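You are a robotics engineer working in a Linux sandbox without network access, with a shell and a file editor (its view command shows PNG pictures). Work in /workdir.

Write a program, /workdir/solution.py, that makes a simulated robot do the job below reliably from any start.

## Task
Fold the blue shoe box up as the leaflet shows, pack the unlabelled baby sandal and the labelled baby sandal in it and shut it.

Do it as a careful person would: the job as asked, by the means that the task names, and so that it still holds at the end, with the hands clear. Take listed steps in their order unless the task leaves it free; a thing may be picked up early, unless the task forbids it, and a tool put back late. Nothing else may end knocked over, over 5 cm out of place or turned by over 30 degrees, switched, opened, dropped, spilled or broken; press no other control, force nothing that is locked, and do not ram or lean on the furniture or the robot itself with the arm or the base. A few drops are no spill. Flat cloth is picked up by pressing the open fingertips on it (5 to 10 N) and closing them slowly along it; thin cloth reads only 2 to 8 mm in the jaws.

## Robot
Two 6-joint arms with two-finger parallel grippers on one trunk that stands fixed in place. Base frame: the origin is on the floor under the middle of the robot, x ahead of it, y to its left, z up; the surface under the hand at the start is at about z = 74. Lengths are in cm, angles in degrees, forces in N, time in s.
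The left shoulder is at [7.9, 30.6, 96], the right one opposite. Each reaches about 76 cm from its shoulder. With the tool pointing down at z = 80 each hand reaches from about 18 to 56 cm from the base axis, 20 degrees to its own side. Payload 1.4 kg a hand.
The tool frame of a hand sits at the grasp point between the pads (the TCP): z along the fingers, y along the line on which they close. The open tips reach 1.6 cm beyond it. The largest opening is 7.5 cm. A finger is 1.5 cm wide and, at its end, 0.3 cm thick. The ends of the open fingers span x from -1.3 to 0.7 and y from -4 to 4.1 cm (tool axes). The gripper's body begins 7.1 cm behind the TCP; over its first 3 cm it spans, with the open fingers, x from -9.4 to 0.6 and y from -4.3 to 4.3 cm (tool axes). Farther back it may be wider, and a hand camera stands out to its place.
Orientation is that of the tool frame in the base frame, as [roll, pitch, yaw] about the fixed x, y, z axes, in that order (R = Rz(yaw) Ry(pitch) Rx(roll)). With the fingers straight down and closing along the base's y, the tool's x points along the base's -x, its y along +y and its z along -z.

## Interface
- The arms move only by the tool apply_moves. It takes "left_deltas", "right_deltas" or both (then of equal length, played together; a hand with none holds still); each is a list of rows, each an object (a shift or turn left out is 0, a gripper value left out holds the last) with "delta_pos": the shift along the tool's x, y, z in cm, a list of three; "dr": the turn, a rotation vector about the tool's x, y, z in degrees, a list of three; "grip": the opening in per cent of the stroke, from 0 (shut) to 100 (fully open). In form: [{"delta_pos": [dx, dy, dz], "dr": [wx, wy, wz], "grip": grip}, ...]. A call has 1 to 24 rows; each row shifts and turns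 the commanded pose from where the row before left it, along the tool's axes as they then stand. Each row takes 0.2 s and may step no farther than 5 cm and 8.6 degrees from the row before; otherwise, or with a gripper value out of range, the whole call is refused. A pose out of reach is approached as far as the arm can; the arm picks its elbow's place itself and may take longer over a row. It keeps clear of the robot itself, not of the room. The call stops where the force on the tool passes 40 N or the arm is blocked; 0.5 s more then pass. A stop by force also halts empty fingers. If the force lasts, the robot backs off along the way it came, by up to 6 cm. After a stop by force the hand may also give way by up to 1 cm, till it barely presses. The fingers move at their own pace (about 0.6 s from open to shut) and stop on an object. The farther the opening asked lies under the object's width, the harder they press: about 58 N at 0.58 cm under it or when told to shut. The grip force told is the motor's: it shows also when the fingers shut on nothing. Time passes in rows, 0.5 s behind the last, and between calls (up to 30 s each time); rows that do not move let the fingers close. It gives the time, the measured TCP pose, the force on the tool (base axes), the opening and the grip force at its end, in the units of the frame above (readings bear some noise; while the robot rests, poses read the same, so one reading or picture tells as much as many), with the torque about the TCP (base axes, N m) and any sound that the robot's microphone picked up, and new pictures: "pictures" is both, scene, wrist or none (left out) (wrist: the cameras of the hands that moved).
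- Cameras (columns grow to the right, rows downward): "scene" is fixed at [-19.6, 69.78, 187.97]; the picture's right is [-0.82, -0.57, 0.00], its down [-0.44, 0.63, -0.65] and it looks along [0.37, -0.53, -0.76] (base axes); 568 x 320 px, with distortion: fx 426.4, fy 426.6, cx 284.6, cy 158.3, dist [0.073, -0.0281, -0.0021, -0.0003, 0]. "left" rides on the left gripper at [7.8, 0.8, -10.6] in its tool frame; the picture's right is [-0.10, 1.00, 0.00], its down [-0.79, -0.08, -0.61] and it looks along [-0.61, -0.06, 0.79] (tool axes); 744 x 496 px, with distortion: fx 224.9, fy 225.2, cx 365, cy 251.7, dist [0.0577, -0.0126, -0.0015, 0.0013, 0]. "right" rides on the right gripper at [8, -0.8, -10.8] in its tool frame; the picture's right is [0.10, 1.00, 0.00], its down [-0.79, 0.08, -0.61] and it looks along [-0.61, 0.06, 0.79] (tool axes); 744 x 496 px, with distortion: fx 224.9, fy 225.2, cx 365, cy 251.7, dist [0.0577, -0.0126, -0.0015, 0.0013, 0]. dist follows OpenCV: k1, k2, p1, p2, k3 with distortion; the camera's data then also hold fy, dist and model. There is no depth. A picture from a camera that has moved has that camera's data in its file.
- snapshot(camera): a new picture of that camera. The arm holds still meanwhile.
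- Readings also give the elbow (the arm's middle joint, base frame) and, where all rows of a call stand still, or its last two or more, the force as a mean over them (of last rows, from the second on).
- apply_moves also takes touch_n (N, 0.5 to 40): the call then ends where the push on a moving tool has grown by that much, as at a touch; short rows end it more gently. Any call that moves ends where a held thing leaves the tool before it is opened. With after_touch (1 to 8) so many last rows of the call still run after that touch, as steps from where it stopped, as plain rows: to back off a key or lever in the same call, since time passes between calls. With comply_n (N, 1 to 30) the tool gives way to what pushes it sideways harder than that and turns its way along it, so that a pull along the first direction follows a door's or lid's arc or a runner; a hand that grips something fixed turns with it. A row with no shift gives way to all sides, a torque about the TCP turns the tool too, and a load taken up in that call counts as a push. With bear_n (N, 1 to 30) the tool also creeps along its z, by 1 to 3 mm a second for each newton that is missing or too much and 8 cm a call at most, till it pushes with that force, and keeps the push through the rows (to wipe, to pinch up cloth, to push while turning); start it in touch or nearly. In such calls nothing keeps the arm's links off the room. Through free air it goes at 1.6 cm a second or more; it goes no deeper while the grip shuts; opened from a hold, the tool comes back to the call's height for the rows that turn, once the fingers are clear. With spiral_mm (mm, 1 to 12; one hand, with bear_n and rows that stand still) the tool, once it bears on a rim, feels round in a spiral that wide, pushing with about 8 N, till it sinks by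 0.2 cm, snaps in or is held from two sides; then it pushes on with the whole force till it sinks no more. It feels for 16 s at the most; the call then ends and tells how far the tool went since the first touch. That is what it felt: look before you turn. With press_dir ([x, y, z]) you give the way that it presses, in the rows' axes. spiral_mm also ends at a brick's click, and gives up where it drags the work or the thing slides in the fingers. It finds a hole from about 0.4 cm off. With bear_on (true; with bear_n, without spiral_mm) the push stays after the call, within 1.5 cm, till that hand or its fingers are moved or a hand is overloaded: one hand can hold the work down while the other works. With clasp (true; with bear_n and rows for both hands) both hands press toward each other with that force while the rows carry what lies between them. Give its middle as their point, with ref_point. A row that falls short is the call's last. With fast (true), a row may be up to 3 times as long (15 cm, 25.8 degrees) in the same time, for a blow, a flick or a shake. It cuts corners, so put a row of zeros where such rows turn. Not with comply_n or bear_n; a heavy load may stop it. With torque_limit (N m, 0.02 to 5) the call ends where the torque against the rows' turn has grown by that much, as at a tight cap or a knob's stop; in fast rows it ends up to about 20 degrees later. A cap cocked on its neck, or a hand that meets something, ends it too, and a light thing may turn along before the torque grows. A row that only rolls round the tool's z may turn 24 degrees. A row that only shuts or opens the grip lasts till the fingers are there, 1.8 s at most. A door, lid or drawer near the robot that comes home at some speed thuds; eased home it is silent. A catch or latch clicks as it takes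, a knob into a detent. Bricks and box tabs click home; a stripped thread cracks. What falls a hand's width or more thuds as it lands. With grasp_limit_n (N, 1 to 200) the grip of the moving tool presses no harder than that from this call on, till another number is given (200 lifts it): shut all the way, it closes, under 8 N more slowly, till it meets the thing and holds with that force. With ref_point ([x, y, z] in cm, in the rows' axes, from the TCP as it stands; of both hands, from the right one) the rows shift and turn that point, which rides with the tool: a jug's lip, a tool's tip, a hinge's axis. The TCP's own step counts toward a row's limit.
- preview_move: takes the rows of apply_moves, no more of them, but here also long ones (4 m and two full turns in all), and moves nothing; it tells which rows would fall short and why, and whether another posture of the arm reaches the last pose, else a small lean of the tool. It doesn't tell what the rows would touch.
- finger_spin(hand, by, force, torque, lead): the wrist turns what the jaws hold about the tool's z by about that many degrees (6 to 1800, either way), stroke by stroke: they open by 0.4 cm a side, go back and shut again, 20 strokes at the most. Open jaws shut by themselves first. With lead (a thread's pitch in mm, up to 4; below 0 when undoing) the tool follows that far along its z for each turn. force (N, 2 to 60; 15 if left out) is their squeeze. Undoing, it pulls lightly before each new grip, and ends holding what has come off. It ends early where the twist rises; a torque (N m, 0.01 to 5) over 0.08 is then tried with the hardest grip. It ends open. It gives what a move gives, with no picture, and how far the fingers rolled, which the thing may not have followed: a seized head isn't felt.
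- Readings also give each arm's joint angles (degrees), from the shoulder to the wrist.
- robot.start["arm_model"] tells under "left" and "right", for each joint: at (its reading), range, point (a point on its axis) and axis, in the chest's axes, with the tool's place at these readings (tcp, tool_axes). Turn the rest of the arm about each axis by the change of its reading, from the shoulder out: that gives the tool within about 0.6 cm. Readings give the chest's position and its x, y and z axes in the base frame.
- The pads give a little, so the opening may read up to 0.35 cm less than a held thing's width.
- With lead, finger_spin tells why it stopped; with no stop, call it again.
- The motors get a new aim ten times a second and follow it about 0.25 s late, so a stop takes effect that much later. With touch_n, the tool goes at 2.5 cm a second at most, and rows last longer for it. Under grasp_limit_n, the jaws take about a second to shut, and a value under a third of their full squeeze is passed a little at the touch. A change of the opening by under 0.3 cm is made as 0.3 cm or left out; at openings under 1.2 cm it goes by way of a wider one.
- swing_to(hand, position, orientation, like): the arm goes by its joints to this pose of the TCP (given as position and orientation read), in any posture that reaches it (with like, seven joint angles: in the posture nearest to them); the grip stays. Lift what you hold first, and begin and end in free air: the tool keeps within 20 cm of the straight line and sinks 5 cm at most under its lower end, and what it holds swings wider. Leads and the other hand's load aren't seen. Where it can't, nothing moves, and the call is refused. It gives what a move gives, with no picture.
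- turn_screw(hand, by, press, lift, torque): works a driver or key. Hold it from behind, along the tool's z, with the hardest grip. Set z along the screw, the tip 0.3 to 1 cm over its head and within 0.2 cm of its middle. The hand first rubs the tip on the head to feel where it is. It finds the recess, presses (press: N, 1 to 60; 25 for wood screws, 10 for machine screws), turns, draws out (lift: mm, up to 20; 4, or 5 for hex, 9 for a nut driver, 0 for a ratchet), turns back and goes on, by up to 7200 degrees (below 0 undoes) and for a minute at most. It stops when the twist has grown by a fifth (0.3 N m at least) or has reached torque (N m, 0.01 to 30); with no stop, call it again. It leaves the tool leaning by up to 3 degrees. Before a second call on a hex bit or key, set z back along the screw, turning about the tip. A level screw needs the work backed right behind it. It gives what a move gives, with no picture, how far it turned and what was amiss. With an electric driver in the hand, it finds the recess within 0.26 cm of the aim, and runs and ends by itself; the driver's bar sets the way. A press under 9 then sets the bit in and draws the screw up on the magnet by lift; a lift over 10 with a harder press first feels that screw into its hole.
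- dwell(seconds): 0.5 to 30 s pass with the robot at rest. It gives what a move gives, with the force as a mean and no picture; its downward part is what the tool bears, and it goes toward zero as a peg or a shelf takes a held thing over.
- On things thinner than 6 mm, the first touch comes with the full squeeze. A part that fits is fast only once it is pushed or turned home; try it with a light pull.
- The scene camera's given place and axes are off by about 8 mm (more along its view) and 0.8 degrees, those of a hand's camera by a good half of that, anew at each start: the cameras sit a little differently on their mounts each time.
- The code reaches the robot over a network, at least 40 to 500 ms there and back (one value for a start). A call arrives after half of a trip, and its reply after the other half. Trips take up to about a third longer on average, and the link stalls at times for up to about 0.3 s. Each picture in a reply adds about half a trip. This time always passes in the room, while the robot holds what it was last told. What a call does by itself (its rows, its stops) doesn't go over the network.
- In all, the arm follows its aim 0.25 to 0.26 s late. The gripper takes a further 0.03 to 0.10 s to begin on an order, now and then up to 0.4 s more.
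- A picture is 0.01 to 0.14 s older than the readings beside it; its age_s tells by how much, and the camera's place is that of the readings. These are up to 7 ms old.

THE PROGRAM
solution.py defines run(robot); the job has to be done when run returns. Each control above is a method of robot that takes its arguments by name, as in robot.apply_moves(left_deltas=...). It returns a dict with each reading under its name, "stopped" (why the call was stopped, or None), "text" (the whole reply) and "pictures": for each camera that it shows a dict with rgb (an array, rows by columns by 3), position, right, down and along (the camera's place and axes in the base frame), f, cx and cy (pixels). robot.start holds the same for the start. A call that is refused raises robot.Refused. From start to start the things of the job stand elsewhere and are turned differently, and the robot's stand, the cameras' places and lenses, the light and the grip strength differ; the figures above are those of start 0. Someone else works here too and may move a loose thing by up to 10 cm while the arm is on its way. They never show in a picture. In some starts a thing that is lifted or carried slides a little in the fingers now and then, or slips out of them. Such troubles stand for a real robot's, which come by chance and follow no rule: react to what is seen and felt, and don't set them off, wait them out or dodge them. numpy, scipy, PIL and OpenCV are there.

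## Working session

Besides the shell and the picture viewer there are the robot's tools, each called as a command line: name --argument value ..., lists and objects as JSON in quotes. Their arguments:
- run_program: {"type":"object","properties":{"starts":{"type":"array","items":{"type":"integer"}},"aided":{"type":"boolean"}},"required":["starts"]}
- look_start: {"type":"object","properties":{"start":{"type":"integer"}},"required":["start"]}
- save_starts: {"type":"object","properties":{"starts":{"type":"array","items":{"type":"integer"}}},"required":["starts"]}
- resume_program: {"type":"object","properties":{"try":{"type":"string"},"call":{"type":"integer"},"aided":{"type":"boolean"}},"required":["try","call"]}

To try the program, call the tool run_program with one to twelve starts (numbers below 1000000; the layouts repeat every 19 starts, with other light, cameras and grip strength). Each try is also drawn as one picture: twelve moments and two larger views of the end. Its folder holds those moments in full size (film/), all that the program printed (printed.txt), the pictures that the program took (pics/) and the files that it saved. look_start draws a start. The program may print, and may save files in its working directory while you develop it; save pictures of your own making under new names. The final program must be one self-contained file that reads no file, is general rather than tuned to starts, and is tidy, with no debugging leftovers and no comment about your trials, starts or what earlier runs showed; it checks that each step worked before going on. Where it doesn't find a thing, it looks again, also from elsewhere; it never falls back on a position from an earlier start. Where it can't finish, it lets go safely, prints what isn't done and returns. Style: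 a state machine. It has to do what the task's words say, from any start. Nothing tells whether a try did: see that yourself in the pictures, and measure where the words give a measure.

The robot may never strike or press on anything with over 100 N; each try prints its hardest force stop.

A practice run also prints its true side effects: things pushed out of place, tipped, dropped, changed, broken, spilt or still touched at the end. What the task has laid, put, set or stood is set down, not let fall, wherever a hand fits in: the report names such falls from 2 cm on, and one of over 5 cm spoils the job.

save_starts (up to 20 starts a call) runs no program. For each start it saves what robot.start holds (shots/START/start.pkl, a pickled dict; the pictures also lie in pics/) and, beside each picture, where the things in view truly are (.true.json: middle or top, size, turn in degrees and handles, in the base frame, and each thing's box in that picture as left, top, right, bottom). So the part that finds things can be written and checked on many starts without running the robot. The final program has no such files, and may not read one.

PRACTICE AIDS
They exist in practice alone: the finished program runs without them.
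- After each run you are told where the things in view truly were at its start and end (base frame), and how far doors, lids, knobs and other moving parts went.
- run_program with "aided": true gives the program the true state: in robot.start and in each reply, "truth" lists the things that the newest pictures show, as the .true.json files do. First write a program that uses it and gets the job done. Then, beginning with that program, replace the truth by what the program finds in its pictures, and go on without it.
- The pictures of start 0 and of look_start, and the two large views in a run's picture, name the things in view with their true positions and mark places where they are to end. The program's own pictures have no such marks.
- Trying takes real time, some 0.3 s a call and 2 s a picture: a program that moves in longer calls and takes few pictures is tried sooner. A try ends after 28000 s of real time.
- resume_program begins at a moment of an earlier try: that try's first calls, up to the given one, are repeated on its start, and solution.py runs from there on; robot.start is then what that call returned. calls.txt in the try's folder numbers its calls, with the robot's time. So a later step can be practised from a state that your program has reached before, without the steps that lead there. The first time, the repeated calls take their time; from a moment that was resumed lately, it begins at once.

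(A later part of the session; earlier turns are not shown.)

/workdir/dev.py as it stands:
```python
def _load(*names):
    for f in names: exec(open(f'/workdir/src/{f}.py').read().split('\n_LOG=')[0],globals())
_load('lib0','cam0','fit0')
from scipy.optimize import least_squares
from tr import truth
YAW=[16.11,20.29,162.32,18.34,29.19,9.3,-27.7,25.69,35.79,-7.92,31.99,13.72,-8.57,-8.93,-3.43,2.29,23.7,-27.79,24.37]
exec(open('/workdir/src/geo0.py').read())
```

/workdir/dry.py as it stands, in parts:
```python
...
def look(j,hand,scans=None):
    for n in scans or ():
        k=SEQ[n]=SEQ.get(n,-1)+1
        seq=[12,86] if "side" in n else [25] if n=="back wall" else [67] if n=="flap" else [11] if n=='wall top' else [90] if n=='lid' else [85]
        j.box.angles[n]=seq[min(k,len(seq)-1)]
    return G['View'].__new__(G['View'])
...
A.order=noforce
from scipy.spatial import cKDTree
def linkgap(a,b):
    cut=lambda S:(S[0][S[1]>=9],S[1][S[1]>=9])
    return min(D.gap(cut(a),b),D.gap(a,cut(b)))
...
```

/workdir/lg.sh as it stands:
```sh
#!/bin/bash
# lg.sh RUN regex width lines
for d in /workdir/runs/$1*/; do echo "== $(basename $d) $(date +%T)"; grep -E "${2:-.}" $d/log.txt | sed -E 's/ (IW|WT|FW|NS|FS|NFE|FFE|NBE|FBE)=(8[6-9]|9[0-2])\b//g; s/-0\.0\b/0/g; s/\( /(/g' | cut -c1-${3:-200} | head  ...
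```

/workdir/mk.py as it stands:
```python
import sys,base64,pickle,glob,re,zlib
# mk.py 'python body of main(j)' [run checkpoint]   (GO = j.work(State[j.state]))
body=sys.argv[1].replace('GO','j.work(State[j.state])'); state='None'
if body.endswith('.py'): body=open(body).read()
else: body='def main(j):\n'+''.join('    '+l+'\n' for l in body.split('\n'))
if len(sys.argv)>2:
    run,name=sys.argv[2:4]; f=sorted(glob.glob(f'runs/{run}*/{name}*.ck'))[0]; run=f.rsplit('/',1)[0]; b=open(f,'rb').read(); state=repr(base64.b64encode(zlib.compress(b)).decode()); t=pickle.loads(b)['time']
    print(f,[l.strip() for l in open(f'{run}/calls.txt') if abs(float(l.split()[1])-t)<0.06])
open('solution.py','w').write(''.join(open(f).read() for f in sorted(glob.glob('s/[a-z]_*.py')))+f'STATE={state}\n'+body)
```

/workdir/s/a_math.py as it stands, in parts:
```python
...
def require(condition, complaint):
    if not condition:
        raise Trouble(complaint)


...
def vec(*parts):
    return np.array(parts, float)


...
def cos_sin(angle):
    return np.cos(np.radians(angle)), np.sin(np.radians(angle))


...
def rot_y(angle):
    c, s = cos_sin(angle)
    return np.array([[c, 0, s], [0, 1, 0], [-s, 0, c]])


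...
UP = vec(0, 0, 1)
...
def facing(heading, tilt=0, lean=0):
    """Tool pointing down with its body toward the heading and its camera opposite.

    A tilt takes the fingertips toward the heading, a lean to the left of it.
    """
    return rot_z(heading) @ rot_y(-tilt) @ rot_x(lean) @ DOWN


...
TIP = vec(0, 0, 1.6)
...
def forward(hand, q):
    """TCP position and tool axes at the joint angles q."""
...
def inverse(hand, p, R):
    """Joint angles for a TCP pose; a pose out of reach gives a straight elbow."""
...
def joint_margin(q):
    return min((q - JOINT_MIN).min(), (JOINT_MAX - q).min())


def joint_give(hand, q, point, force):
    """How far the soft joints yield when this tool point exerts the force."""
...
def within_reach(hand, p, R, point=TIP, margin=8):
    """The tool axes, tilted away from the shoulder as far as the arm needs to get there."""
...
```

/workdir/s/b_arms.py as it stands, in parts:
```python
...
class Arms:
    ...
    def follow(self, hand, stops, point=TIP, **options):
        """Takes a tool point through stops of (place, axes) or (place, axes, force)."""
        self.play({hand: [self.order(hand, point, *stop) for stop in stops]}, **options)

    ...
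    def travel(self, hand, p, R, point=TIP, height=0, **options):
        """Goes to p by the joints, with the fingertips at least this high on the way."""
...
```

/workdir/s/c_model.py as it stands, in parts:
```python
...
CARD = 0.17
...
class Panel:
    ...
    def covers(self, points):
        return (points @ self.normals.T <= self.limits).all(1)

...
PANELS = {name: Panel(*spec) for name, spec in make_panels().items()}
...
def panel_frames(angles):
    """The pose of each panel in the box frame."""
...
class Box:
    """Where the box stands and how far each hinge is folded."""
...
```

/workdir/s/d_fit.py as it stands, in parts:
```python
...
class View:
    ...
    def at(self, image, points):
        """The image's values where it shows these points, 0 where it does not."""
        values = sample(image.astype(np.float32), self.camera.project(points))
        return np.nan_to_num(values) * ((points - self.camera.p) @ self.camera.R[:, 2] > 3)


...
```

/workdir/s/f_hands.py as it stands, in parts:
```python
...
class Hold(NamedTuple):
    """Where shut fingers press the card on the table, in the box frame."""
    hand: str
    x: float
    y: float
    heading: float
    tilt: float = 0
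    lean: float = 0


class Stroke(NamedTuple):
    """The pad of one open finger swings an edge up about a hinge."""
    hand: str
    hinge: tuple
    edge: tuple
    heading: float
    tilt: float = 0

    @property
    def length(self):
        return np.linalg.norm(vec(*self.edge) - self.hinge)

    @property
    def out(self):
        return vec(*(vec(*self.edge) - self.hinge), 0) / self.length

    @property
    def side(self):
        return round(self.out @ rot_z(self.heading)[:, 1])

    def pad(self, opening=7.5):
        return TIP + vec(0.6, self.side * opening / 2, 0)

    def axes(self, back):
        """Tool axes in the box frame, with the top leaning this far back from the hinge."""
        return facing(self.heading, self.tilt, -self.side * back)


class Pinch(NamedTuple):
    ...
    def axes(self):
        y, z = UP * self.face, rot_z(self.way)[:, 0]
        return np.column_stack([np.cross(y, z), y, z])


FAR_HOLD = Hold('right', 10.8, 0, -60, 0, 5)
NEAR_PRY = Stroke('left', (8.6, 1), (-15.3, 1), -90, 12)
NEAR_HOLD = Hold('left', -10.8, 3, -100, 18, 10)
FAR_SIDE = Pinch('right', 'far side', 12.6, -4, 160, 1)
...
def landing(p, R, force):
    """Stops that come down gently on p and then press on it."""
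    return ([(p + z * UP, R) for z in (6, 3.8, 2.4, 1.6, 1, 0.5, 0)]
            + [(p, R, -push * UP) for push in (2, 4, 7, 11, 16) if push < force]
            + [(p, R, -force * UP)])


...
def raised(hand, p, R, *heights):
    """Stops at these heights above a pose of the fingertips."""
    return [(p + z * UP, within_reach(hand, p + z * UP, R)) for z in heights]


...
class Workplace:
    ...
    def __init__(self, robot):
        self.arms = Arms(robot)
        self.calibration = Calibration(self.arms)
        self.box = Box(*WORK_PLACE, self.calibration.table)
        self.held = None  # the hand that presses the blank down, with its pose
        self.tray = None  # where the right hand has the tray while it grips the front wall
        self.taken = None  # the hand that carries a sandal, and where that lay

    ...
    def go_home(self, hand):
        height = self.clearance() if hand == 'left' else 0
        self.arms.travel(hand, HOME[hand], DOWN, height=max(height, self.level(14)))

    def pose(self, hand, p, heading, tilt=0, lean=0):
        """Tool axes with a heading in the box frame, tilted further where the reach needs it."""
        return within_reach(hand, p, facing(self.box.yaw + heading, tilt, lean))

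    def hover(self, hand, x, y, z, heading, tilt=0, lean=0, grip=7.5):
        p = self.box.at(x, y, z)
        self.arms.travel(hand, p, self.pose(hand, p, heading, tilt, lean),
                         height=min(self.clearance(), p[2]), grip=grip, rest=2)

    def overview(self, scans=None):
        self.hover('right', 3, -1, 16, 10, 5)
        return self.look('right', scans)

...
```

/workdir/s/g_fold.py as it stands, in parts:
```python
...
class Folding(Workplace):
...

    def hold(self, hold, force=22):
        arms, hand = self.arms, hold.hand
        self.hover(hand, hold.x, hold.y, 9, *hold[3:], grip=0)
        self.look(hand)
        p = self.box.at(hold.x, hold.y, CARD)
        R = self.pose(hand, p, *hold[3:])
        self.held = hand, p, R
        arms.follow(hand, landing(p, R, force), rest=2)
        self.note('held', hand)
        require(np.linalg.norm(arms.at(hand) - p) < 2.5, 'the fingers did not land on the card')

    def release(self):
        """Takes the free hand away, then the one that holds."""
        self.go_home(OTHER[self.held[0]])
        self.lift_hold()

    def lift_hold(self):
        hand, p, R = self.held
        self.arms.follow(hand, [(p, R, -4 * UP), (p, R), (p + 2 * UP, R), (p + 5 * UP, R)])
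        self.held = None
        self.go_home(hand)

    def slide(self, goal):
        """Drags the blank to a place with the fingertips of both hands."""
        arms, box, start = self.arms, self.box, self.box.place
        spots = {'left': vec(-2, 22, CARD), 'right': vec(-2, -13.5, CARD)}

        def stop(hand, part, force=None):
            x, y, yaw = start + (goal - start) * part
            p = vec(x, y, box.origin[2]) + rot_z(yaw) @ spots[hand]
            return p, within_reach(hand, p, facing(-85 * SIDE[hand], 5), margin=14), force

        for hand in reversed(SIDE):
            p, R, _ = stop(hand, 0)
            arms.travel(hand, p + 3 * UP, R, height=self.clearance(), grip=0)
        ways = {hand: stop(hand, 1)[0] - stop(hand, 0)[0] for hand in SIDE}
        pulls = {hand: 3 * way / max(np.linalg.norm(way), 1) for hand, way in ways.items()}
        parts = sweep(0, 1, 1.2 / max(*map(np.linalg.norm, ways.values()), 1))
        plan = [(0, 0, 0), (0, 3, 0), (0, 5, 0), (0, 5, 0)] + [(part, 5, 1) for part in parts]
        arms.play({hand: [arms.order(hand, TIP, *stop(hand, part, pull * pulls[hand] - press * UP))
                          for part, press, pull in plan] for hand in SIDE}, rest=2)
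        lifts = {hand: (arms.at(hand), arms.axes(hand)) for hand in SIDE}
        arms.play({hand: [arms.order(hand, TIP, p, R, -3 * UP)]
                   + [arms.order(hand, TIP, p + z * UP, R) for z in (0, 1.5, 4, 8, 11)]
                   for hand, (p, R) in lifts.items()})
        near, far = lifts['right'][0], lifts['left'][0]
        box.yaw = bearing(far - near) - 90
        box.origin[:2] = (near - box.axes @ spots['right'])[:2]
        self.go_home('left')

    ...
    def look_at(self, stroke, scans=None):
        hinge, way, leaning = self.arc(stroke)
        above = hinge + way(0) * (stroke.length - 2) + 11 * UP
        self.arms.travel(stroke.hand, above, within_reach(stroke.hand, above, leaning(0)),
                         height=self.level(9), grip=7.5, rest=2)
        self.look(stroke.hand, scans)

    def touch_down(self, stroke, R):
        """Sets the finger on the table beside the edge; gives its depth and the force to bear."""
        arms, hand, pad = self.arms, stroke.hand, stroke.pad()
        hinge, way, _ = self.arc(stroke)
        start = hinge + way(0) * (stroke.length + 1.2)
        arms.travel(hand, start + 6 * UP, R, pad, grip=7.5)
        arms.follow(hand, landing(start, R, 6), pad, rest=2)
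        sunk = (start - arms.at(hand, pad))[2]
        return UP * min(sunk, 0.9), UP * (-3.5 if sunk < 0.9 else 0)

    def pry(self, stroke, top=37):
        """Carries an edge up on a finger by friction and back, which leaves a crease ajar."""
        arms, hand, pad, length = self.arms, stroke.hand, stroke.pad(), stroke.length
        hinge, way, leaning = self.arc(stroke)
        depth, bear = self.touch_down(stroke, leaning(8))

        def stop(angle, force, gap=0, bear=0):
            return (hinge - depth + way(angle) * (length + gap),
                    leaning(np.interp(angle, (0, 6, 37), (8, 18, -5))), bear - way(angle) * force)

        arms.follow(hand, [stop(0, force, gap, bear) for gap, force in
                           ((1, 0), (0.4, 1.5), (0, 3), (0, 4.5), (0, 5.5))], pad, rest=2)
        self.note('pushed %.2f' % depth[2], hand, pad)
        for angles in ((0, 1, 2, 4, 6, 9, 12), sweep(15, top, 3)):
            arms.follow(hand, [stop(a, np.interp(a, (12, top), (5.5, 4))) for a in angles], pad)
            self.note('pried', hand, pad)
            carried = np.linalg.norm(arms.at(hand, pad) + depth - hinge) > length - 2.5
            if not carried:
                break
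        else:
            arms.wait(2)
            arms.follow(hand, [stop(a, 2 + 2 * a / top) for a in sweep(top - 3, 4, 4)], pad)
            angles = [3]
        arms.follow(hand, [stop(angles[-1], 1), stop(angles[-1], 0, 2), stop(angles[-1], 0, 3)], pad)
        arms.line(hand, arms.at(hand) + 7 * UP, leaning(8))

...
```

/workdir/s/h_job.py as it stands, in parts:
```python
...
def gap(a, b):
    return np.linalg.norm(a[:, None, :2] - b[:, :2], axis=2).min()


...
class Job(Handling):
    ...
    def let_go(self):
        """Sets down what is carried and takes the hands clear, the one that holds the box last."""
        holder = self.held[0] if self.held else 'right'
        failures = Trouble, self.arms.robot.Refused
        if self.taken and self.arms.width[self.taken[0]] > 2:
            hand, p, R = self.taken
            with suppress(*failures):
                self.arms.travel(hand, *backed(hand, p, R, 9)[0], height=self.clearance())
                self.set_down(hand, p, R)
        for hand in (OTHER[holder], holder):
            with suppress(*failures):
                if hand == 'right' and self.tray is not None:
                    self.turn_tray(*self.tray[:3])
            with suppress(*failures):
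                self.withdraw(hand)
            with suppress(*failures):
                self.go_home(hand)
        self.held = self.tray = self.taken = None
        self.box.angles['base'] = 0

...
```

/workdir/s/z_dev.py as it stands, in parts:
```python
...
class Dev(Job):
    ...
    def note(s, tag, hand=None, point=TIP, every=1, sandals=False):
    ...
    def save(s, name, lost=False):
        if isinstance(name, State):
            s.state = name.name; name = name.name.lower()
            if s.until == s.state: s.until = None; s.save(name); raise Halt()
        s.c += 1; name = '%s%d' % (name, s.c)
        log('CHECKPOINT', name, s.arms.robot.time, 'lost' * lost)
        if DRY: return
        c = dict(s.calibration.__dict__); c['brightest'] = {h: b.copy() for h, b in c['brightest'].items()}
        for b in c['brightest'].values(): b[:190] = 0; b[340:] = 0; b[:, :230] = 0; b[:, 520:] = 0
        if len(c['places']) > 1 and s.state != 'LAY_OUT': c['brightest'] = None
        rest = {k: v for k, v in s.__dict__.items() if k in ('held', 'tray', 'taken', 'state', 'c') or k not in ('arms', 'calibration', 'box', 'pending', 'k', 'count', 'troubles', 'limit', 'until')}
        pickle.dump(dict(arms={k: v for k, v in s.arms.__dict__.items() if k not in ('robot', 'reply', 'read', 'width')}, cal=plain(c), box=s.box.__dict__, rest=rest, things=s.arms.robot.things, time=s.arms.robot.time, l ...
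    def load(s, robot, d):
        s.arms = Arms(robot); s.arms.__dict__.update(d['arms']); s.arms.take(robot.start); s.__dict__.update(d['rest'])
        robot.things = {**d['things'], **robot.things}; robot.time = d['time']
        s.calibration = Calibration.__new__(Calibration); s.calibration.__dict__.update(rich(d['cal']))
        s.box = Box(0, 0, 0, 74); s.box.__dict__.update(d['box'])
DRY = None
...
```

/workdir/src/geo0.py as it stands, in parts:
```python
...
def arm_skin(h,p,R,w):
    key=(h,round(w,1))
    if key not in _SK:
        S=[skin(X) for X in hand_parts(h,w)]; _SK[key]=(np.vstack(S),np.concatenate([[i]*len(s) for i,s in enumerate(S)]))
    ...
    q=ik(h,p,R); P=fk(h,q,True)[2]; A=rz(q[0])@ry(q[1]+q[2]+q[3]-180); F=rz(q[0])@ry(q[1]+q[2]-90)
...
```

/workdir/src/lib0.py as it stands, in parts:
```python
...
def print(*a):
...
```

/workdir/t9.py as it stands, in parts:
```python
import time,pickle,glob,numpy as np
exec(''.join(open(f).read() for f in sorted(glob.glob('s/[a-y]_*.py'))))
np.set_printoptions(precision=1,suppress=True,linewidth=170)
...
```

```bash
cd /workdir && cat > t10.py <<'E'
import glob,numpy as np,itertools,dev as D
exec(''.join(open(f).read() for f in sorted(glob.glob('s/[a-y]_*.py'))))
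def linkgap(a,b):
    cut=lambda S:(S[0][S[1]>=9],S[1][S[1]>=9])
    return min(D.gap(cut(a),b),D.gap(a,cut(b)))
def cmd(hand,p,R,point,force=None):
    q=inverse(hand,p-R@point,R)
    if force is not None: q=q+joint_give(hand,q,point,force)
    return q
box=Box(39.5,-12.5,0,74); res=[]
for Y,head,tilt,hh,hl,ht in itertools.product((4,7),(90,70),(0,12,22),(-40,30),(0,),(0,)):
    st=Stroke('right',(8.6,Y),(-15.3,Y),head,tilt); pad=st.pad(); hinge=box.at(8.6,Y,CARD); way=lambda a: vec(*cos_sin(a))@[st.out,UP]
    p=box.at(10.8,Y,CARD); R=within_reach('left',p,facing(hh,ht,hl)); qh=cmd('left',p,R,TIP,-22*UP); q0=cmd('left',p,R,TIP); T=np.degrees(np.arccos(-R[2,2]))
    SH=[D.arm_skin('left',*forward('left',q),0) for q in (qh,q0)]; g=(99,); m=99; body=99
    for a,f,up in ((0,0,11),(0,5.5,0),(6,5.5,0),(20,5,0),(37,4,0)):
        R=st.axes(np.interp(a,(0,6,37),(8,18,-5))); q=cmd('right',hinge+way(a)*(24+(f==0))+up*UP,R,pad,-way(a)*f); m=min(m,joint_margin(q))
        S=D.arm_skin('right',*forward('right',q),7.5); g=min(g,linkgap(S,SH[0])+(a,),linkgap(S,SH[1])+(a,)); X,I=S; body=min(body,X[(I<9)&(X[:,2]<84.5),0].min(initial=99))
    print(Y,head,tilt,hh,hl,'gap',g,'margin %.0f %.0f body %.1f tilt %.0f'%(m,joint_margin(qh),body,T), (forward('left',qh)[0]-forward('left',q0)[0]).round(1))
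E
python3 t10.py | sed 's/np.float64//'
```

```text
4 90 0 -40 0 gap ((0.1), 'cyl', 'fore', 37) margin 25 18 body 21.6 tilt 24 [ -7.6   6.7 -10.3]
4 90 0 30 0 gap ((0.1), 'f2up', 'fore', 37) margin 25 18 body 21.6 tilt 18 [ -7.1   7.3 -10.6]
4 90 12 -40 0 gap ((0.1), 'phi', 'fore', 37) margin 34 18 body 21.8 tilt 24 [ -7.6   6.7 -10.3]
4 90 12 30 0 gap ((0.2), 'f2up', 'fore', 37) margin 34 18 body 21.8 tilt 18 [ -7.1   7.3 -10.6]
4 90 22 -40 0 gap ((0.1), 'f2up', 'fore', 37) margin 29 18 body 22.0 tilt 24 [ -7.6   6.7 -10.3]
4 90 22 30 0 gap ((0.8), 'f2up', 'fore', 37) margin 29 18 body 22.0 tilt 18 [ -7.1   7.3 -10.6]
4 70 0 -40 0 gap ((0.0), 'f2up', 'fore', 20) margin 27 18 body 22.1 tilt 24 [ -7.6   6.7 -10.3]
4 70 0 30 0 gap ((0.1), 'phi', 'fore', 20) margin 27 18 body 22.1 tilt 18 [ -7.1   7.3 -10.6]
4 70 12 -40 0 gap ((0.1), 'f2up', 'fore', 37) margin 39 18 body 21.7 tilt 24 [ -7.6   6.7 -10.3]
4 70 12 30 0 gap ((0.8), 'f2up', 'q5', 37) margin 39 18 body 21.7 tilt 18 [ -7.1   7.3 -10.6]
4 70 22 -40 0 gap ((0.0), 'f2up', 'q5', 37) margin 30 18 body 19.5 tilt 24 [ -7.6   6.7 -10.3]
4 70 22 30 0 gap ((2.3), 'f2up', 'fore', 37) margin 30 18 body 19.5 tilt 18 [ -7.1   7.3 -10.6]
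7 90 0 -40 0 gap ((0.1), 'bump', 'fore', 37) margin 22 19 body 21.6 tilt 20 [-6.9  5.5 -9.5]
7 90 0 30 0 gap ((0.0), 'phi', 'fore', 20) margin 22 18 body 21.6 tilt 14 [-6.2  6.2 -9.8]
7 90 12 -40 0 gap ((0.1), 'bump', 'fore', 37) margin 33 19 body 21.8 tilt 20 [-6.9  5.5 -9.5]
7 90 12 30 0 gap ((0.2), 'f2up', 'fore', 37) margin 33 18 body 21.8 tilt 14 [-6.2  6.2 -9.8]
7 90 22 -40 0 gap ((0.1), 'f2up', 'fore', 37) margin 35 19 body 21.9 tilt 20 [-6.9  5.5 -9.5]
7 90 22 30 0 gap ((0.7), 'f2up', 'fore', 37) margin 35 18 body 21.9 tilt 14 [-6.2  6.2 -9.8]
7 70 0 -40 0 gap ((0.0), 'phi', 'fore', 37) margin 24 19 body 22.1 tilt 20 [-6.9  5.5 -9.5]
7 70 0 30 0 gap ((0.0), 'plate', 'fore', 37) margin 24 18 body 22.1 tilt 14 [-6.2  6.2 -9.8]
7 70 12 -40 0 gap ((0.0), 'f2up', 'fore', 37) margin 38 19 body 21.6 tilt 20 [-6.9  5.5 -9.5]
7 70 12 30 0 gap ((1.2), 'f2up', 'fore', 37) margin 38 18 body 21.6 tilt 14 [-6.2  6.2 -9.8]
7 70 22 -40 0 gap ((0.2), 'f2up', 'fore', 37) margin 36 19 body 19.4 tilt 20 [-6.9  5.5 -9.5]
7 70 22 30 0 gap ((2.2), 'f2up', 'q5', 37) margin 36 18 body 19.4 tilt 14 [-6.2  6.2 -9.8]
```

```bash
cd /workdir && python3 - <<'E'
s=open('t10.py').read()
s=s.replace("itertools.product((4,7),(90,70),(0,12,22),(-40,30),(0,),(0,))","itertools.product((0,-4),(90,),(8,15),(-40,0,30),(0,-10),(0,))").replace("p=box.at(10.8,Y,CARD)","p=box.at(10.8,6,CARD)").replace("-way(a)*f)","-way(a)*f+vec(0,f*(6-Y)/26,0))")
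open('t10.py','w').write(s)
E
python3 t10.py | sed 's/np.float64//'
```

```text
0 90 8 -40 0 gap ((0.3), 'f2up', 'fore', 37) margin 33 22 body 22.1 tilt 22 [-7.3  6.  -9.8]
0 90 8 -40 -10 gap ((2.3), 'f2up', 'fore', 37) margin 33 19 body 22.1 tilt 24 [-6.7  6.3 -9.9]
0 90 8 0 0 gap ((1.9), 'f2up', 'q5', 37) margin 33 21 body 22.1 tilt 20 [-6.9  6.5 -9.9]
0 90 8 0 -10 gap ((3.8), 'f2up', 'q5', 37) margin 33 19 body 22.1 tilt 22 [ -6.4   6.7 -10.2]
0 90 8 30 0 gap ((2.9), 'f2up', 'q5', 37) margin 33 21 body 22.1 tilt 16 [ -6.7   6.7 -10.1]
0 90 8 30 -10 gap ((3.9), 'f2up', 'fore', 37) margin 33 16 body 22.1 tilt 16 [ -6.3   6.6 -10.2]
0 90 15 -40 0 gap ((0.2), 'f2up', 'q5', 37) margin 28 22 body 22.3 tilt 22 [-7.3  6.  -9.8]
0 90 15 -40 -10 gap ((2.6), 'f2up', 'q5', 37) margin 28 19 body 22.3 tilt 24 [-6.7  6.3 -9.9]
0 90 15 0 0 gap ((2.2), 'f2up', 'q5', 37) margin 28 21 body 22.3 tilt 20 [-6.9  6.5 -9.9]
0 90 15 0 -10 gap ((4.3), 'f2up', 'fore', 37) margin 28 19 body 22.3 tilt 22 [ -6.4   6.7 -10.2]
0 90 15 30 0 gap ((3.4), 'f2up', 'q5', 37) margin 28 21 body 22.3 tilt 16 [ -6.7   6.7 -10.1]
0 90 15 30 -10 gap ((4.4), 'f2up', 'fore', 37) margin 28 16 body 22.3 tilt 16 [ -6.3   6.6 -10.2]
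-4 90 8 -40 0 gap ((1.5), 'f2up', 'q5', 37) margin 27 22 body 22.6 tilt 22 [-7.3  6.  -9.8]
-4 90 8 -40 -10 gap ((4.4), 'f2up', 'q5', 37) margin 27 19 body 22.6 tilt 24 [-6.7  6.3 -9.9]
-4 90 8 0 0 gap ((4.1), 'f2up', 'q5', 37) margin 27 21 body 22.6 tilt 20 [-6.9  6.5 -9.9]
-4 90 8 0 -10 gap ((6.3), 'f2up', 'fore', 37) margin 27 19 body 22.6 tilt 22 [ -6.4   6.7 -10.2]
-4 90 8 30 0 gap ((5.4), 'f2up', 'q5', 37) margin 27 21 body 22.6 tilt 16 [ -6.7   6.7 -10.1]
-4 90 8 30 -10 gap ((6.4), 'f2up', 'q5', 37) margin 27 16 body 22.6 tilt 16 [ -6.3   6.6 -10.2]
-4 90 15 -40 0 gap ((2.4), 'f2up', 'fore', 37) margin 22 22 body 22.8 tilt 22 [-7.3  6.  -9.8]
-4 90 15 -40 -10 gap ((5.2), 'f2up', 'fore', 37) margin 22 19 body 22.8 tilt 24 [-6.7  6.3 -9.9]
-4 90 15 0 0 gap ((4.9), 'f2up', 'fore', 37) margin 22 21 body 22.8 tilt 20 [-6.9  6.5 -9.9]
-4 90 15 0 -10 gap ((7.1), 'f2up', 'fore', 37) margin 22 19 body 22.8 tilt 22 [ -6.4   6.7 -10.2]
-4 90 15 30 0 gap ((6.2), 'f2up', 'fore', 37) margin 22 21 body 22.8 tilt 16 [ -6.7   6.7 -10.1]
-4 90 15 30 -10 gap ((7.2), 'f2up', 'fore', 37) margin 22 16 body 22.8 tilt 16 [ -6.3   6.6 -10.2]
```

```bash
cd /workdir && python3 - <<'E'
s=open('t10.py').read()
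s=s.replace("itertools.product((0,-4),(90,),(8,15),(-40,0,30),(0,-10),(0,))","itertools.product((-4,),(90,),(12,),(-90,-60,-40,0,30,60),(0,-10,-18),(0,))")
s=s.replace("    print(Y,head","    from scipy.spatial import cKDTree\n    g0=np.mgrid[-15.3:8.6:.4,-20:30:.5,0:1].reshape(3,-1).T-vec(8.6,0,0); K=cKDTree(box.at(8.6,0,0)+g0@rot_y(39).T); X,I=SH[1]; dd=K.query(X)[0]; print('card %.1f %s'%(dd.min(),D.PART[I[dd.argmin()]]),end=' ')\n    print(Y,head")
open('t10.py','w').write(s)
E
python3 t10.py | sed 's/np.float64//'
```

```text
card 1.8 f2lo -4 90 12 -90 0 gap ((0.2), 'f2up', 'q5', 37) margin 24 18 body 22.7 tilt 18 [ -7.6   5.3 -10. ]
card 1.8 f2lo -4 90 12 -90 -10 gap ((0.9), 'f2up', 'q5', 37) margin 24 21 body 22.7 tilt 19 [-7.5  5.8 -9.8]
card 1.9 f2lo -4 90 12 -90 -18 gap ((2.3), 'f2up', 'q5', 37) margin 24 20 body 22.7 tilt 21 [-7.3  6.  -9.8]
card 0.7 cam -4 90 12 -60 0 gap ((0.7), 'f2up', 'q5', 37) margin 24 15 body 22.7 tilt 20 [-7.2  5.4 -9.8]
card 1.0 cam -4 90 12 -60 -10 gap ((3.4), 'f2up', 'q5', 37) margin 24 17 body 22.7 tilt 22 [-6.9  6.  -9.8]
card 0.9 cam -4 90 12 -60 -18 gap ((5.5), 'f2up', 'fore', 37) margin 24 19 body 22.7 tilt 27 [ -6.6   6.4 -10. ]
card 0.1 cam -4 90 12 -40 0 gap ((2.1), 'f2up', 'q5', 37) margin 24 22 body 22.7 tilt 22 [-7.3  6.  -9.8]
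card 0.1 cam -4 90 12 -40 -10 gap ((4.9), 'f2up', 'fore', 37) margin 24 19 body 22.7 tilt 24 [-6.7  6.3 -9.9]
card 0.1 cam -4 90 12 -40 -18 gap ((7.0), 'f2up', 'fore', 37) margin 24 21 body 22.7 tilt 30 [ -6.4   6.7 -10.2]
card 0.1 cam -4 90 12 0 0 gap ((4.6), 'f2up', 'fore', 37) margin 24 21 body 22.7 tilt 20 [-6.9  6.5 -9.9]
card 0.1 cam -4 90 12 0 -10 gap ((6.8), 'f2up', 'fore', 37) margin 24 19 body 22.7 tilt 22 [ -6.4   6.7 -10.2]
card 0.1 cam -4 90 12 0 -18 gap ((8.4), 'f2up', 'fore', 37) margin 24 19 body 22.7 tilt 26 [ -6.1   6.8 -10.5]
card 0.1 cam -4 90 12 30 0 gap ((5.8), 'f2up', 'fore', 37) margin 24 21 body 22.7 tilt 16 [ -6.7   6.7 -10.1]
card 0.6 cam -4 90 12 30 -10 gap ((6.8), 'f2up', 'fore', 37) margin 24 16 body 22.7 tilt 16 [ -6.3   6.6 -10.2]
card 0.7 cam -4 90 12 30 -18 gap ((7.4), 'phi', 'cam', 0) margin 24 21 body 22.7 tilt 18 [ -6.4   6.9 -10.4]
card 1.7 f1lo -4 90 12 60 0 gap ((6.1), 'f2up', 'fore', 37) margin 24 16 body 22.7 tilt 10 [ -6.4   6.5 -10.1]
card 1.7 f1lo -4 90 12 60 -10 gap ((5.6), 'f2up', 'fore', 37) margin 24 16 body 22.7 tilt 10 [ -6.5   6.4 -10.1]
card 1.6 f1lo -4 90 12 60 -18 gap ((5.3), 'f2up', 'fore', 37) margin 24 24 body 22.7 tilt 18 [ -8.6   7.8 -10.4]
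```

```bash
cd /workdir && python3 - <<'E'
import re
s=open('s/f_hands.py').read()
s=s.replace('''    """Where shut fingers press the card on the table, in the box frame."""
    hand: str
''','''    """Where the shut left fingers press the card on the table, in the box frame."""
''')
s=s.replace('''    """The pad of one open finger swings an edge up about a hinge."""
    hand: str
''','''    """The pad of one open right finger swings an edge up about a hinge."""
''')
s=s.replace("FAR_HOLD = Hold('right', 10.8, 0, -60, 0, 5)","FAR_HOLD = Hold(11, 6, 60)")
s=s.replace("NEAR_PRY = Stroke('left', (8.6, 1), (-15.3, 1), -90, 12)","NEAR_PRY = Stroke((8.6, -3), (-15.3, -3), 90, 12)")
s=s.replace("Hold('left', ","Hold(").replace("Stroke('right', ","Stroke(")
s=s.replace("""RAISING = {'far side': (Hold(-3, 7, 30, 0, -20),
                        Stroke((8.6, -4), (15.3, -4), 90, 15)),
           'near side': (Hold(3, 4, -15, 8, -20),
                         Stroke((-8.6, -4), (-15.3, -4), 90, 15))}""","""RAISING = {'far side': (Hold(-3, 7, 30, 0, -20), Stroke((8.6, -4), (15.3, -4), 90, 15)),
           'near side': (Hold(3, 4, -15, 8, -20), Stroke((-8.6, -4), (-15.3, -4), 90, 15))}""")
s=s.replace("# the hand that presses the blank down, with its pose","# the pose of the left fingers while they press the blank down")
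open('s/f_hands.py','w').write(s)
s=open('s/g_fold.py').read()
a=s.index('    def hold('); b=s.index('    def slide(')
s=s[:a]+'''    def hold(self, hold, force=22):
        self.hover('left', hold.x, hold.y, 9, *hold[2:], grip=0)
        self.look('left')
        p = self.box.at(hold.x, hold.y, CARD)
        self.held = p, self.pose('left', p, *hold[2:])
        self.arms.follow('left', landing(*self.held, force), rest=2)
        self.note('held', 'left')
        require(np.linalg.norm(self.arms.at('left') - p) < 2.5, 'the fingers missed the card')

    def lift_hold(self):
        p, R = self.held
        self.arms.follow('left', [(p, R, -4 * UP)] + raised('left', p, R, 0, 2, 5))
        self.held = None
        self.go_home('left')

    def release(self):
        """Takes the free hand away, then the one that holds."""
        self.go_home('right')
        self.lift_hold()

'''+s[b:]
s=s.replace("self.arms, stroke.hand,","self.arms, 'right',")
s=s.replace("self.arms.travel(stroke.hand, above, within_reach(stroke.hand, above, leaning(0)),","self.arms.travel('right', above, within_reach('right', above, leaning(0)),")
s=s.replace("self.look(stroke.hand, scans)","self.look('right', scans)")
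s=s.replace("""        depth, bear = self.touch_down(stroke, leaning(8))

        def stop(angle, force, gap=0, bear=0):
            return (hinge - depth + way(angle) * (length + gap),
                    leaning(np.interp(angle, (0, 6, 37), (8, 18, -5))), bear - way(angle) * force)
""","""        depth, bear = self.touch_down(stroke, leaning(8))
        to_hold = self.held[0] - hinge - way(0) * length
        aside = way(0) - to_hold / (to_hold @ way(0))

        def stop(angle, force, gap=0, bear=0):
            return (hinge - depth + way(angle) * (length + gap),
                    leaning(np.interp(angle, (0, 6, 37), (8, 18, -5))),
                    bear + (aside - way(angle)) * force)
""")
open('s/g_fold.py','w').write(s)
s=open('s/h_job.py').read()
s=s.replace("holder = self.held[0] if self.held else 'right'","holder = 'left' if self.held else 'right'")
open('s/h_job.py','w').write(s)
E
python3 mk.py 'j.until="BACK"; j.limit=1; GO';  python3 dry.py 15 | cut -c1-150
```

```text
   set down labelled baby sandal [ 36.  -52.   75.8]
go_home:1013 < survey:999 < lay_out:1552 | joint 2.1
hold:1045 < loosen_far_side:1557 < fold_side:1580 | joint 1.4
pry:1150 < loosen_far_side:1559 < fold_side:1580 | command body 17.7
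hold:1045 < fold_side:1583 < near_side:1600 | card 0.2 ('left', 'f1up')
lift_hold:1051 < release:1058 < fold_side:1589 | card 0.2 ('left', 'f1up')
hold:1045 < front:1622 | card 0.6 ('left', 'f1up')
roll_front:1256 < front:1628 | card 1.1 ('right', 'f2up')
lock_front:1269 < front:1632 | card 1.1 ('right', 'plate')
lock_front:1269 < front:1632 | card 0.1 ('right', 'plate')
lock_front:1269 < front:1632 | card 0.1 ('right', 'plate')
lock_front:1269 < front:1632 | card 0.1 ('right', 'plate')
lock_front:1269 < front:1632 | card 0.1 ('right', 'plate')
lock_front:1269 < front:1632 | card 0.1 ('right', 'plate')
withdraw:1031 < front:1635 | card 0.6 ('right', 'plate')
lift_hold:1051 < release:1058 < front:1639 | card 0.5 ('left', 'f1up')
dry ok 203 calls 514 s
```

```bash
cd /workdir && sed -i 's/FAR_HOLD = Hold(11, 6, 60)/FAR_HOLD = Hold(11, 6, 54)/' s/f_hands.py; for h in "1.5, 5, -15, 8, -20" "3, 5, -60, 8, -20" "3, 5, 40, 0, -20"; do echo "== $h"; sed -i -E "s/'near side': \(Hold\([^)]*\)/'near side': (Hold($h)/" s/f_hands.py; python3 mk.py 'j.until="EARS"; j.limit=1; GO';  python3 dry.py 15 3 | cut -c1-150 | grep -v "set down"; done
```

```text
== 1.5, 5, -15, 8, -20
go_home:1013 < survey:999 < lay_out:1552 | joint 2.1
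pry:1141 < loosen_far_side:1559 < fold_side:1580 | hands 2.1 ('cam', 'f2lo', 8)
pry:1148 < loosen_far_side:1559 < fold_side:1580 | hands 2.4 ('cam', 'f2lo', 0)
pry:1150 < loosen_far_side:1559 < fold_side:1580 | command body 17.7
go_home:1013 < lift_hold:1053 < loosen_near_side:1571 | command 2.7 ('phi', 'elbow')
go_home:1013 < lift_hold:1053 < loosen_near_side:1571 | hands 2.7 ('phi', 'elbow', 2)
hold:1045 < fold_side:1583 < near_side:1600 | card 0.2 ('left', 'f1up')
crease:1174 < fold_side:1592 < near_side:1600 | command 3.4 ('q5', 'f2up')
crease:1174 < fold_side:1592 < near_side:1600 | hands 2.1 ('plate', 'f2up', 10)
crease:1179 < fold_side:1592 < near_side:1600 | hands 2.3 ('plate', 'f2up', 0)
lift_hold:1051 < release:1058 < fold_side:1589 | card 0.2 ('left', 'f1up')
dry ok 130 calls 322 s
== 3, 5, -60, 8, -20
## TROUBLE NEAR_SIDE: the left hand cannot reach its goal 281.4 (36.0 -11.9 2.0 0.0) 
   at require:23 < order:237 < noforce:46 < follow:279 < hold:1045
go_home:1013 < survey:999 < lay_out:1552 | joint 2.1
pry:1141 < loosen_far_side:1559 < fold_side:1580 | hands 2.1 ('cam', 'f2lo', 8)
pry:1148 < loosen_far_side:1559 < fold_side:1580 | hands 2.4 ('cam', 'f2lo', 0)
pry:1150 < loosen_far_side:1559 < fold_side:1580 | command body 17.7
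go_home:1013 < lift_hold:1053 < loosen_near_side:1571 | command 2.7 ('phi', 'elbow')
go_home:1013 < lift_hold:1053 < loosen_near_side:1571 | hands 2.7 ('phi', 'elbow', 2)
folding the near side up: the left hand cannot reach its goal
dry ok 118 calls 281 s
== 3, 5, 40, 0, -20
go_home:1013 < survey:999 < lay_out:1552 | joint 2.1
pry:1141 < loosen_far_side:1559 < fold_side:1580 | hands 2.1 ('cam', 'f2lo', 8)
pry:1148 < loosen_far_side:1559 < fold_side:1580 | hands 2.4 ('cam', 'f2lo', 0)
pry:1150 < loosen_far_side:1559 < fold_side:1580 | command body 17.7
go_home:1013 < lift_hold:1053 < loosen_near_side:1571 | command 2.7 ('phi', 'elbow')
go_home:1013 < lift_hold:1053 < loosen_near_side:1571 | hands 2.7 ('phi', 'elbow', 2)
hold:1045 < fold_side:1583 < near_side:1600 | card 0.5 ('left', 'f2up')
look_at:1110 < fold_side:1585 < near_side:1600 | hands 1.9 ('cam', 'f2lo', 12)
touch_down:1119 < crease:1163 < fold_side:1592 | hands 0.1 ('cam', 'f2up', 2)
touch_down:1120 < crease:1163 < fold_side:1592 | hands 0.0 ('cam', 'f2up', 4)
crease:1168 < fold_side:1592 < near_side:1600 | hands 0.0 ('cam', 'f2up', 8)
crease:1174 < fold_side:1592 < near_side:1600 | hands 0.0 ('cam', 'f2up', 0)
crease:1179 < fold_side:1592 < near_side:1600 | hands 0.0 ('cam', 'f2up', 4)
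look_at:1110 < fold_side:1585 < near_side:1600 | hands 1.7 ('cam', 'f2lo', 0)
lift_hold:1051 < release:1058 < fold_side:1589 | card 0.5 ('left', 'f2up')
dry ok 130 calls 321 s
```

```bash
cd /workdir && cat > t11.py <<'E'
import glob,numpy as np,itertools,dev as D
from scipy.spatial import cKDTree
exec(''.join(open(f).read() for f in sorted(glob.glob('s/[a-y]_*.py'))))
box=Box(39.5,-12.5,0,74)
GRID={n:(lambda g:np.vstack([g[P.covers(g)],P.rim]))(np.mgrid[-15.3:15.4:.5,-23:39:.5,0:1].reshape(3,-1).T) for n,P in PANELS.items()}
def pts(A): return np.vstack([(GRID[n]@R.T+p)+box.origin for n,(p,R) in panel_frames({**box.angles,**A}).items() if 'side' in n or 'ear' in n])
K=cKDTree(np.vstack([pts({'far side':88,'near side':a}) for a in (60,90,120,143)]))
out=[]
for Y in (-4,-6):
    st=Stroke((-8.6,Y),(-15.3,Y),90,15); hinge=box.at(-8.6,Y,CARD); way=lambda a: vec(*cos_sin(a))@[st.out,UP]; R=st.axes(5)
    S=[D.arm_skin('right',p-R@st.pad(o),R,o) for p,o in ((hinge+way(0)*7,7.5),(hinge+way(55)*6.7-2*UP,7.5),(hinge+way(100)*4.5,3),(hinge+way(143)*4.5,3))]
    for x,y,h,t,l in itertools.product((0,1.5,3),(5,7.5),(-45,-30,-15),(8,18,26),(-10,-22)):
        p=box.at(x,y,CARD); R=within_reach('left',p,facing(h,t,l)); q=inverse('left',p-R@TIP,R); m=joint_margin(q+joint_give('left',q,TIP,-22*UP))
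        if m<8: continue
        X,I=H=D.arm_skin('left',p-R@TIP,R,0); c=K.query(X)[0].min()
        if c<0.8: continue
        g=min(D.gap(H,s) for s in S); out.append((min(c,g[0]-1),Y,x,y,h,t,l,round(c,1),g,round(m)))
for o in sorted(out,reverse=True)[:14]: print(*o[1:])
E
python3 t11.py | sed 's/np.float64//'
```

```text
-6 1.5 7.5 -45 18 -10 1.8 ((2.7), 'plate', 'f2up') 52
-4 1.5 7.5 -30 26 -22 1.7 ((3.5), 'plate', 'f2up') 63
-6 1.5 7.5 -30 26 -22 1.7 ((4.9), 'plate', 'f2up') 63
-6 1.5 7.5 -30 18 -10 1.6 ((3.3), 'plate', 'f2up') 55
-6 0 7.5 -45 26 -22 1.6 ((3.1), 'plate', 'f2up') 61
-6 3 7.5 -45 26 -10 1.6 ((3.5), 'plate', 'f2up') 59
-4 0 7.5 -15 18 -22 1.4 ((3.3), 'plate', 'f2up') 64
-6 0 7.5 -15 18 -22 1.4 ((5.0), 'plate', 'f2up') 64
-4 3 7.5 -45 26 -10 1.6 ((2.4), 'plate', 'f2up') 59
-6 1.5 7.5 -45 26 -10 2.3 ((2.4), 'plate', 'f2up') 62
-4 0 7.5 -30 18 -22 1.4 ((2.9), 'plate', 'f2up') 60
-6 0 7.5 -30 18 -22 1.4 ((4.4), 'plate', 'f2up') 60
-6 0 7.5 -45 8 -10 1.3 ((2.3), 'plate', 'f2up') 38
-4 1.5 7.5 -15 18 -10 1.2 ((2.4), 'plate', 'f2up') 57
```

```bash
cd /workdir && sed -i -E "s/'near side': \(Hold\([^)]*\), Stroke\(\(-8.6, -4\), \(-15.3, -4\)/'near side': (Hold(1.5, 6.5, -30, 25, -21), Stroke((-8.6, -4), (-15.3, -4)/; s/NEAR_PRY = .*/NEAR_PRY = Stroke((8.6, -4), (-15.3, -4), 90, 12)/; s/NEAR_HOLD = .*/NEAR_HOLD = Hold(-10.8, 4, -100, 18, 10)/" s/f_hands.py; python3 mk.py 'j.until="EARS"; j.limit=1; GO';  python3 dry.py 15 3 | cut -c1-150 | grep -v "set down"; python3 - <<'E'
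# carry the old checkpoints over: they were written at the start of the then first side state
import pickle,glob
for f in glob.glob('/workdir/runs/059*/near_side*.ck'):
    d=pickle.load(open(f,'rb')); print(f,d['time'],d['lost'])
E
python3 mk.py 'j.limit=2; j.work(State.FAR_SIDE)' 059_start3 near_side5
```

```text
go_home:1013 < survey:999 < lay_out:1552 | joint 2.1
pry:1141 < loosen_far_side:1559 < fold_side:1580 | hands 2.8 ('cam', 'f2lo', 8)
pry:1150 < loosen_far_side:1559 < fold_side:1580 | command body 17.7
go_home:1013 < lift_hold:1053 < loosen_near_side:1571 | command 3.6 ('phi', 'elbow')
crease:1174 < fold_side:1592 < near_side:1600 | hands 2.6 ('plate', 'f2up', 10)
crease:1179 < fold_side:1592 < near_side:1600 | hands 2.8 ('plate', 'f2up', 0)
dry ok 130 calls 322 s
/workdir/runs/059_start15/near_side5.ck 241.7 True
/workdir/runs/059_start15/near_side4.ck 192.8 False
/workdir/runs/059_start3/near_side5.ck 281.5 False
/workdir/runs/059_start2/near_side5.ck 236.5 True
/workdir/runs/059_start2/near_side4.ck 191.9 False
runs/059_start3/near_side5.ck ['117 281.5 s apply_moves']
```

resume_program --try "059_start3" --call 117 --aided true

```text
start 3: the program ran to its end; ended at 282 s after 0 calls; force stops 0; side effects: none; picture: runs/060_start3/film.png
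truly, at the start (base frame, cm): blue shoe box middle [51.7, -16.1, 74.1], turned 18.0 degrees; unlabelled baby sandal middle [40.7, 33.8, 76.6], turned -51.0 degrees; blue shoe box inside top [51.6, -16.0, 74.2], turned 18.0 degrees; labelled baby sandal middle [46.1, -45.6, 76.6], turned 119.0 degrees; blue shoe box left side middle [40.3, -19.9, 74.1], turned to -0.0 degrees (shut 90.0, open 0.0); blue shoe box left back ear middle [36.7, -8.7, 74.1], turned to 0.0 degrees (shut 90.0, open 0.0); blue shoe box left front ear middle [44.0, -31.0, 74.1], turned to -0.0 degrees (shut 90.0, open 0.0); blue shoe box back wall middle [47.8, -4.3, 74.1], turned to -0.0 degrees (shut 90.0, open 0.0); blue shoe box front wall middle [55.6, -27.9, 74.1], turned to -0.0 degrees (shut 90.0, open 0.0); blue shoe box left lid wing middle [33.6, 4.0, 74.1], turned to 0.0 degrees (shut 90.0, open 0.0); blue shoe box wall top middle [56.7, -31.3, 74.1], turned to -0.0 degrees (shut 90.0, open 0.0); folded child t-shirt middle [50.1, 60.8, 79.1], turned -90.0 degrees; blue shoe box inner wall middle [57.8, -34.7, 74.1], turned to -0.0 degrees (shut 90.0, open 0.0); blue shoe box lid flap middle [40.4, 17.9, 74.1], turned to 0.0 degrees (shut 90.0, open 0.0); folded child t-shirt middle [50.3, 61.5, 77.1], turned -89.0 degrees; blue shoe box lid middle [44.0, 7.0, 74.1], turned to -0.0 degrees (shut 90.0, open 0.0)
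truly, at the end (base frame, cm): blue shoe box middle [39.9, -12.8, 74.1], turned 4.0 degrees; unlabelled baby sandal middle [38.3, 33.5, 76.6], turned -87.0 degrees; blue shoe box inside top [39.8, -12.6, 74.3], turned 4.0 degrees; labelled baby sandal middle [49.6, -52.0, 76.6], turned 116.0 degrees; blue shoe box inner wall middle [41.1, -32.3, 74.2], turned to -0.0 degrees (shut 90.0, open 0.0); blue shoe box left front ear middle [28.7, -25.3, 74.1], turned to 0.1 degrees (shut 90.0, open 0.0); blue shoe box wall top middle [40.9, -28.8, 74.1], turned to 0.4 degrees (shut 90.0, open 0.0); blue shoe box front wall middle [40.7, -25.2, 74.1], turned to -0.0 degrees (shut 90.0, open 0.0); blue shoe box lid flap middle [37.5, 23.0, 74.1], turned to 0.2 degrees (shut 90.0, open 0.0); folded child t-shirt middle [50.1, 60.8, 79.1], turned -90.0 degrees; blue shoe box left side middle [27.9, -13.6, 74.1], turned to 0.1 degrees (shut 90.0, open 0.0); folded child t-shirt middle [50.3, 61.5, 77.1], turned -89.0 degrees; blue shoe box right front ear middle [52.5, -23.7, 74.1], turned to 0.1 degrees (shut 90.0, open 0.0); folded child t-shirt middle [49.1, 60.9, 75.0], turned -91.0 degrees; blue shoe box left lid wing middle [27.4, 11.2, 74.1], turned to 0.1 degrees (shut 90.0, open 0.0); blue shoe box lid middle [38.2, 11.5, 74.1], turned to 0.0 degrees (shut 90.0, open 0.0)
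truly, parts that move: blue shoe box left side turns from 90 (shut) to 0 (open) degrees: -0 at the start, -0 to 0.1 on the way, 0.1 at the end; blue shoe box left back ear turns from 90 (shut) to 0 (open) degrees: 0 at the start, 0 to 0 on the way, 0 at the end; blue shoe box left front ear turns from 90 (shut) to 0 (open) degrees: -0 at the start, -0 to 0.1 on the way, 0.1 at the end; blue shoe box back wall turns from 90 (shut) to 0 (open) degrees: -0 at the start, -0 to -0 on the way, -0 at the end; blue shoe box front wall turns from 90 (shut) to 0 (open) degrees: -0 at the start, -0 to -0 on the way, -0 at the end; blue shoe box left lid wing turns from 90 (shut) to 0 (open) degrees: 0 at the start, 0 to 0.1 on the way, 0.1 at the end; blue shoe box wall top turns from 90 (shut) to 0 (open) degrees: -0 at the start, -0 to 0.4 on the way, 0.4 at the end; blue shoe box inner wall turns from 90 (shut) to 0 (open) degrees: -0 at the start, -0 to -0 on the way, -0 at the end
```

```bash
cd /workdir && ./lg.sh 060 . 200 90
```

```text
== 060_start3 05:59:20
CHECKPOINT far_side6 281.5 
!! EXC  recent call last):
  File "solution.py", line 1892, in run
    try: main(j); log('END', robot.time, robot.n, 'calls', j.troubles, 'troubles', fang(j.true_angles()))
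         ~~~~^^^
  File "solution.py", line 1899, in main
    j.limit=2; j.work(State.FAR_SIDE)
               ~~~~~~^^^^^^^^^^^^^^^^
  File "solution.py", line 1758, in work
    self.save(state, lost)
    ~~~~~~~~~^^^^^^^^^^^^^
  File "solution.py", line 1876, in save
    c = dict(s.calibration.__dict__); c['brightest'] = {h: b.copy() for h, b in c['brightest'].items()}
                                                                                ^^^^^^^^^^^^^^^^^^^^
AttributeError: 'NoneType' object has no attribute 'items'
```

```bash
cd /workdir && python3 - <<'E'
s=open('s/z_dev.py').read()
s=s.replace("{h: b.copy() for h, b in c['brightest'].items()}","{h: b.copy() for h, b in (c['brightest'] or {}).items()}").replace("c['brightest'] = None","c['brightest'] = {}")
s=s.replace("        if DRY: return\n        c = dict(s.cal","        c = dict(s.cal")
open('s/z_dev.py','w').write(s)
E
python3 mk.py 'j.limit=2; j.work(State.FAR_SIDE)' 059_start3 near_side5; python3 dry.py 3 | cut -c1-150 | tail -5
```

```text
runs/059_start3/near_side5.ck ['117 281.5 s apply_moves']
   set down labelled baby sandal [ 37.5 -11.6  76.2]
set_down:1439 < stow:1505 < pack:1706 | card 0.5 ('right', 'f2up')
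lower_lid:1332 < shut:1722 | card 0.1 ('left', 'f1up')
The sandals are packed and the box is shut.
dry ok 232 calls 632 s
```

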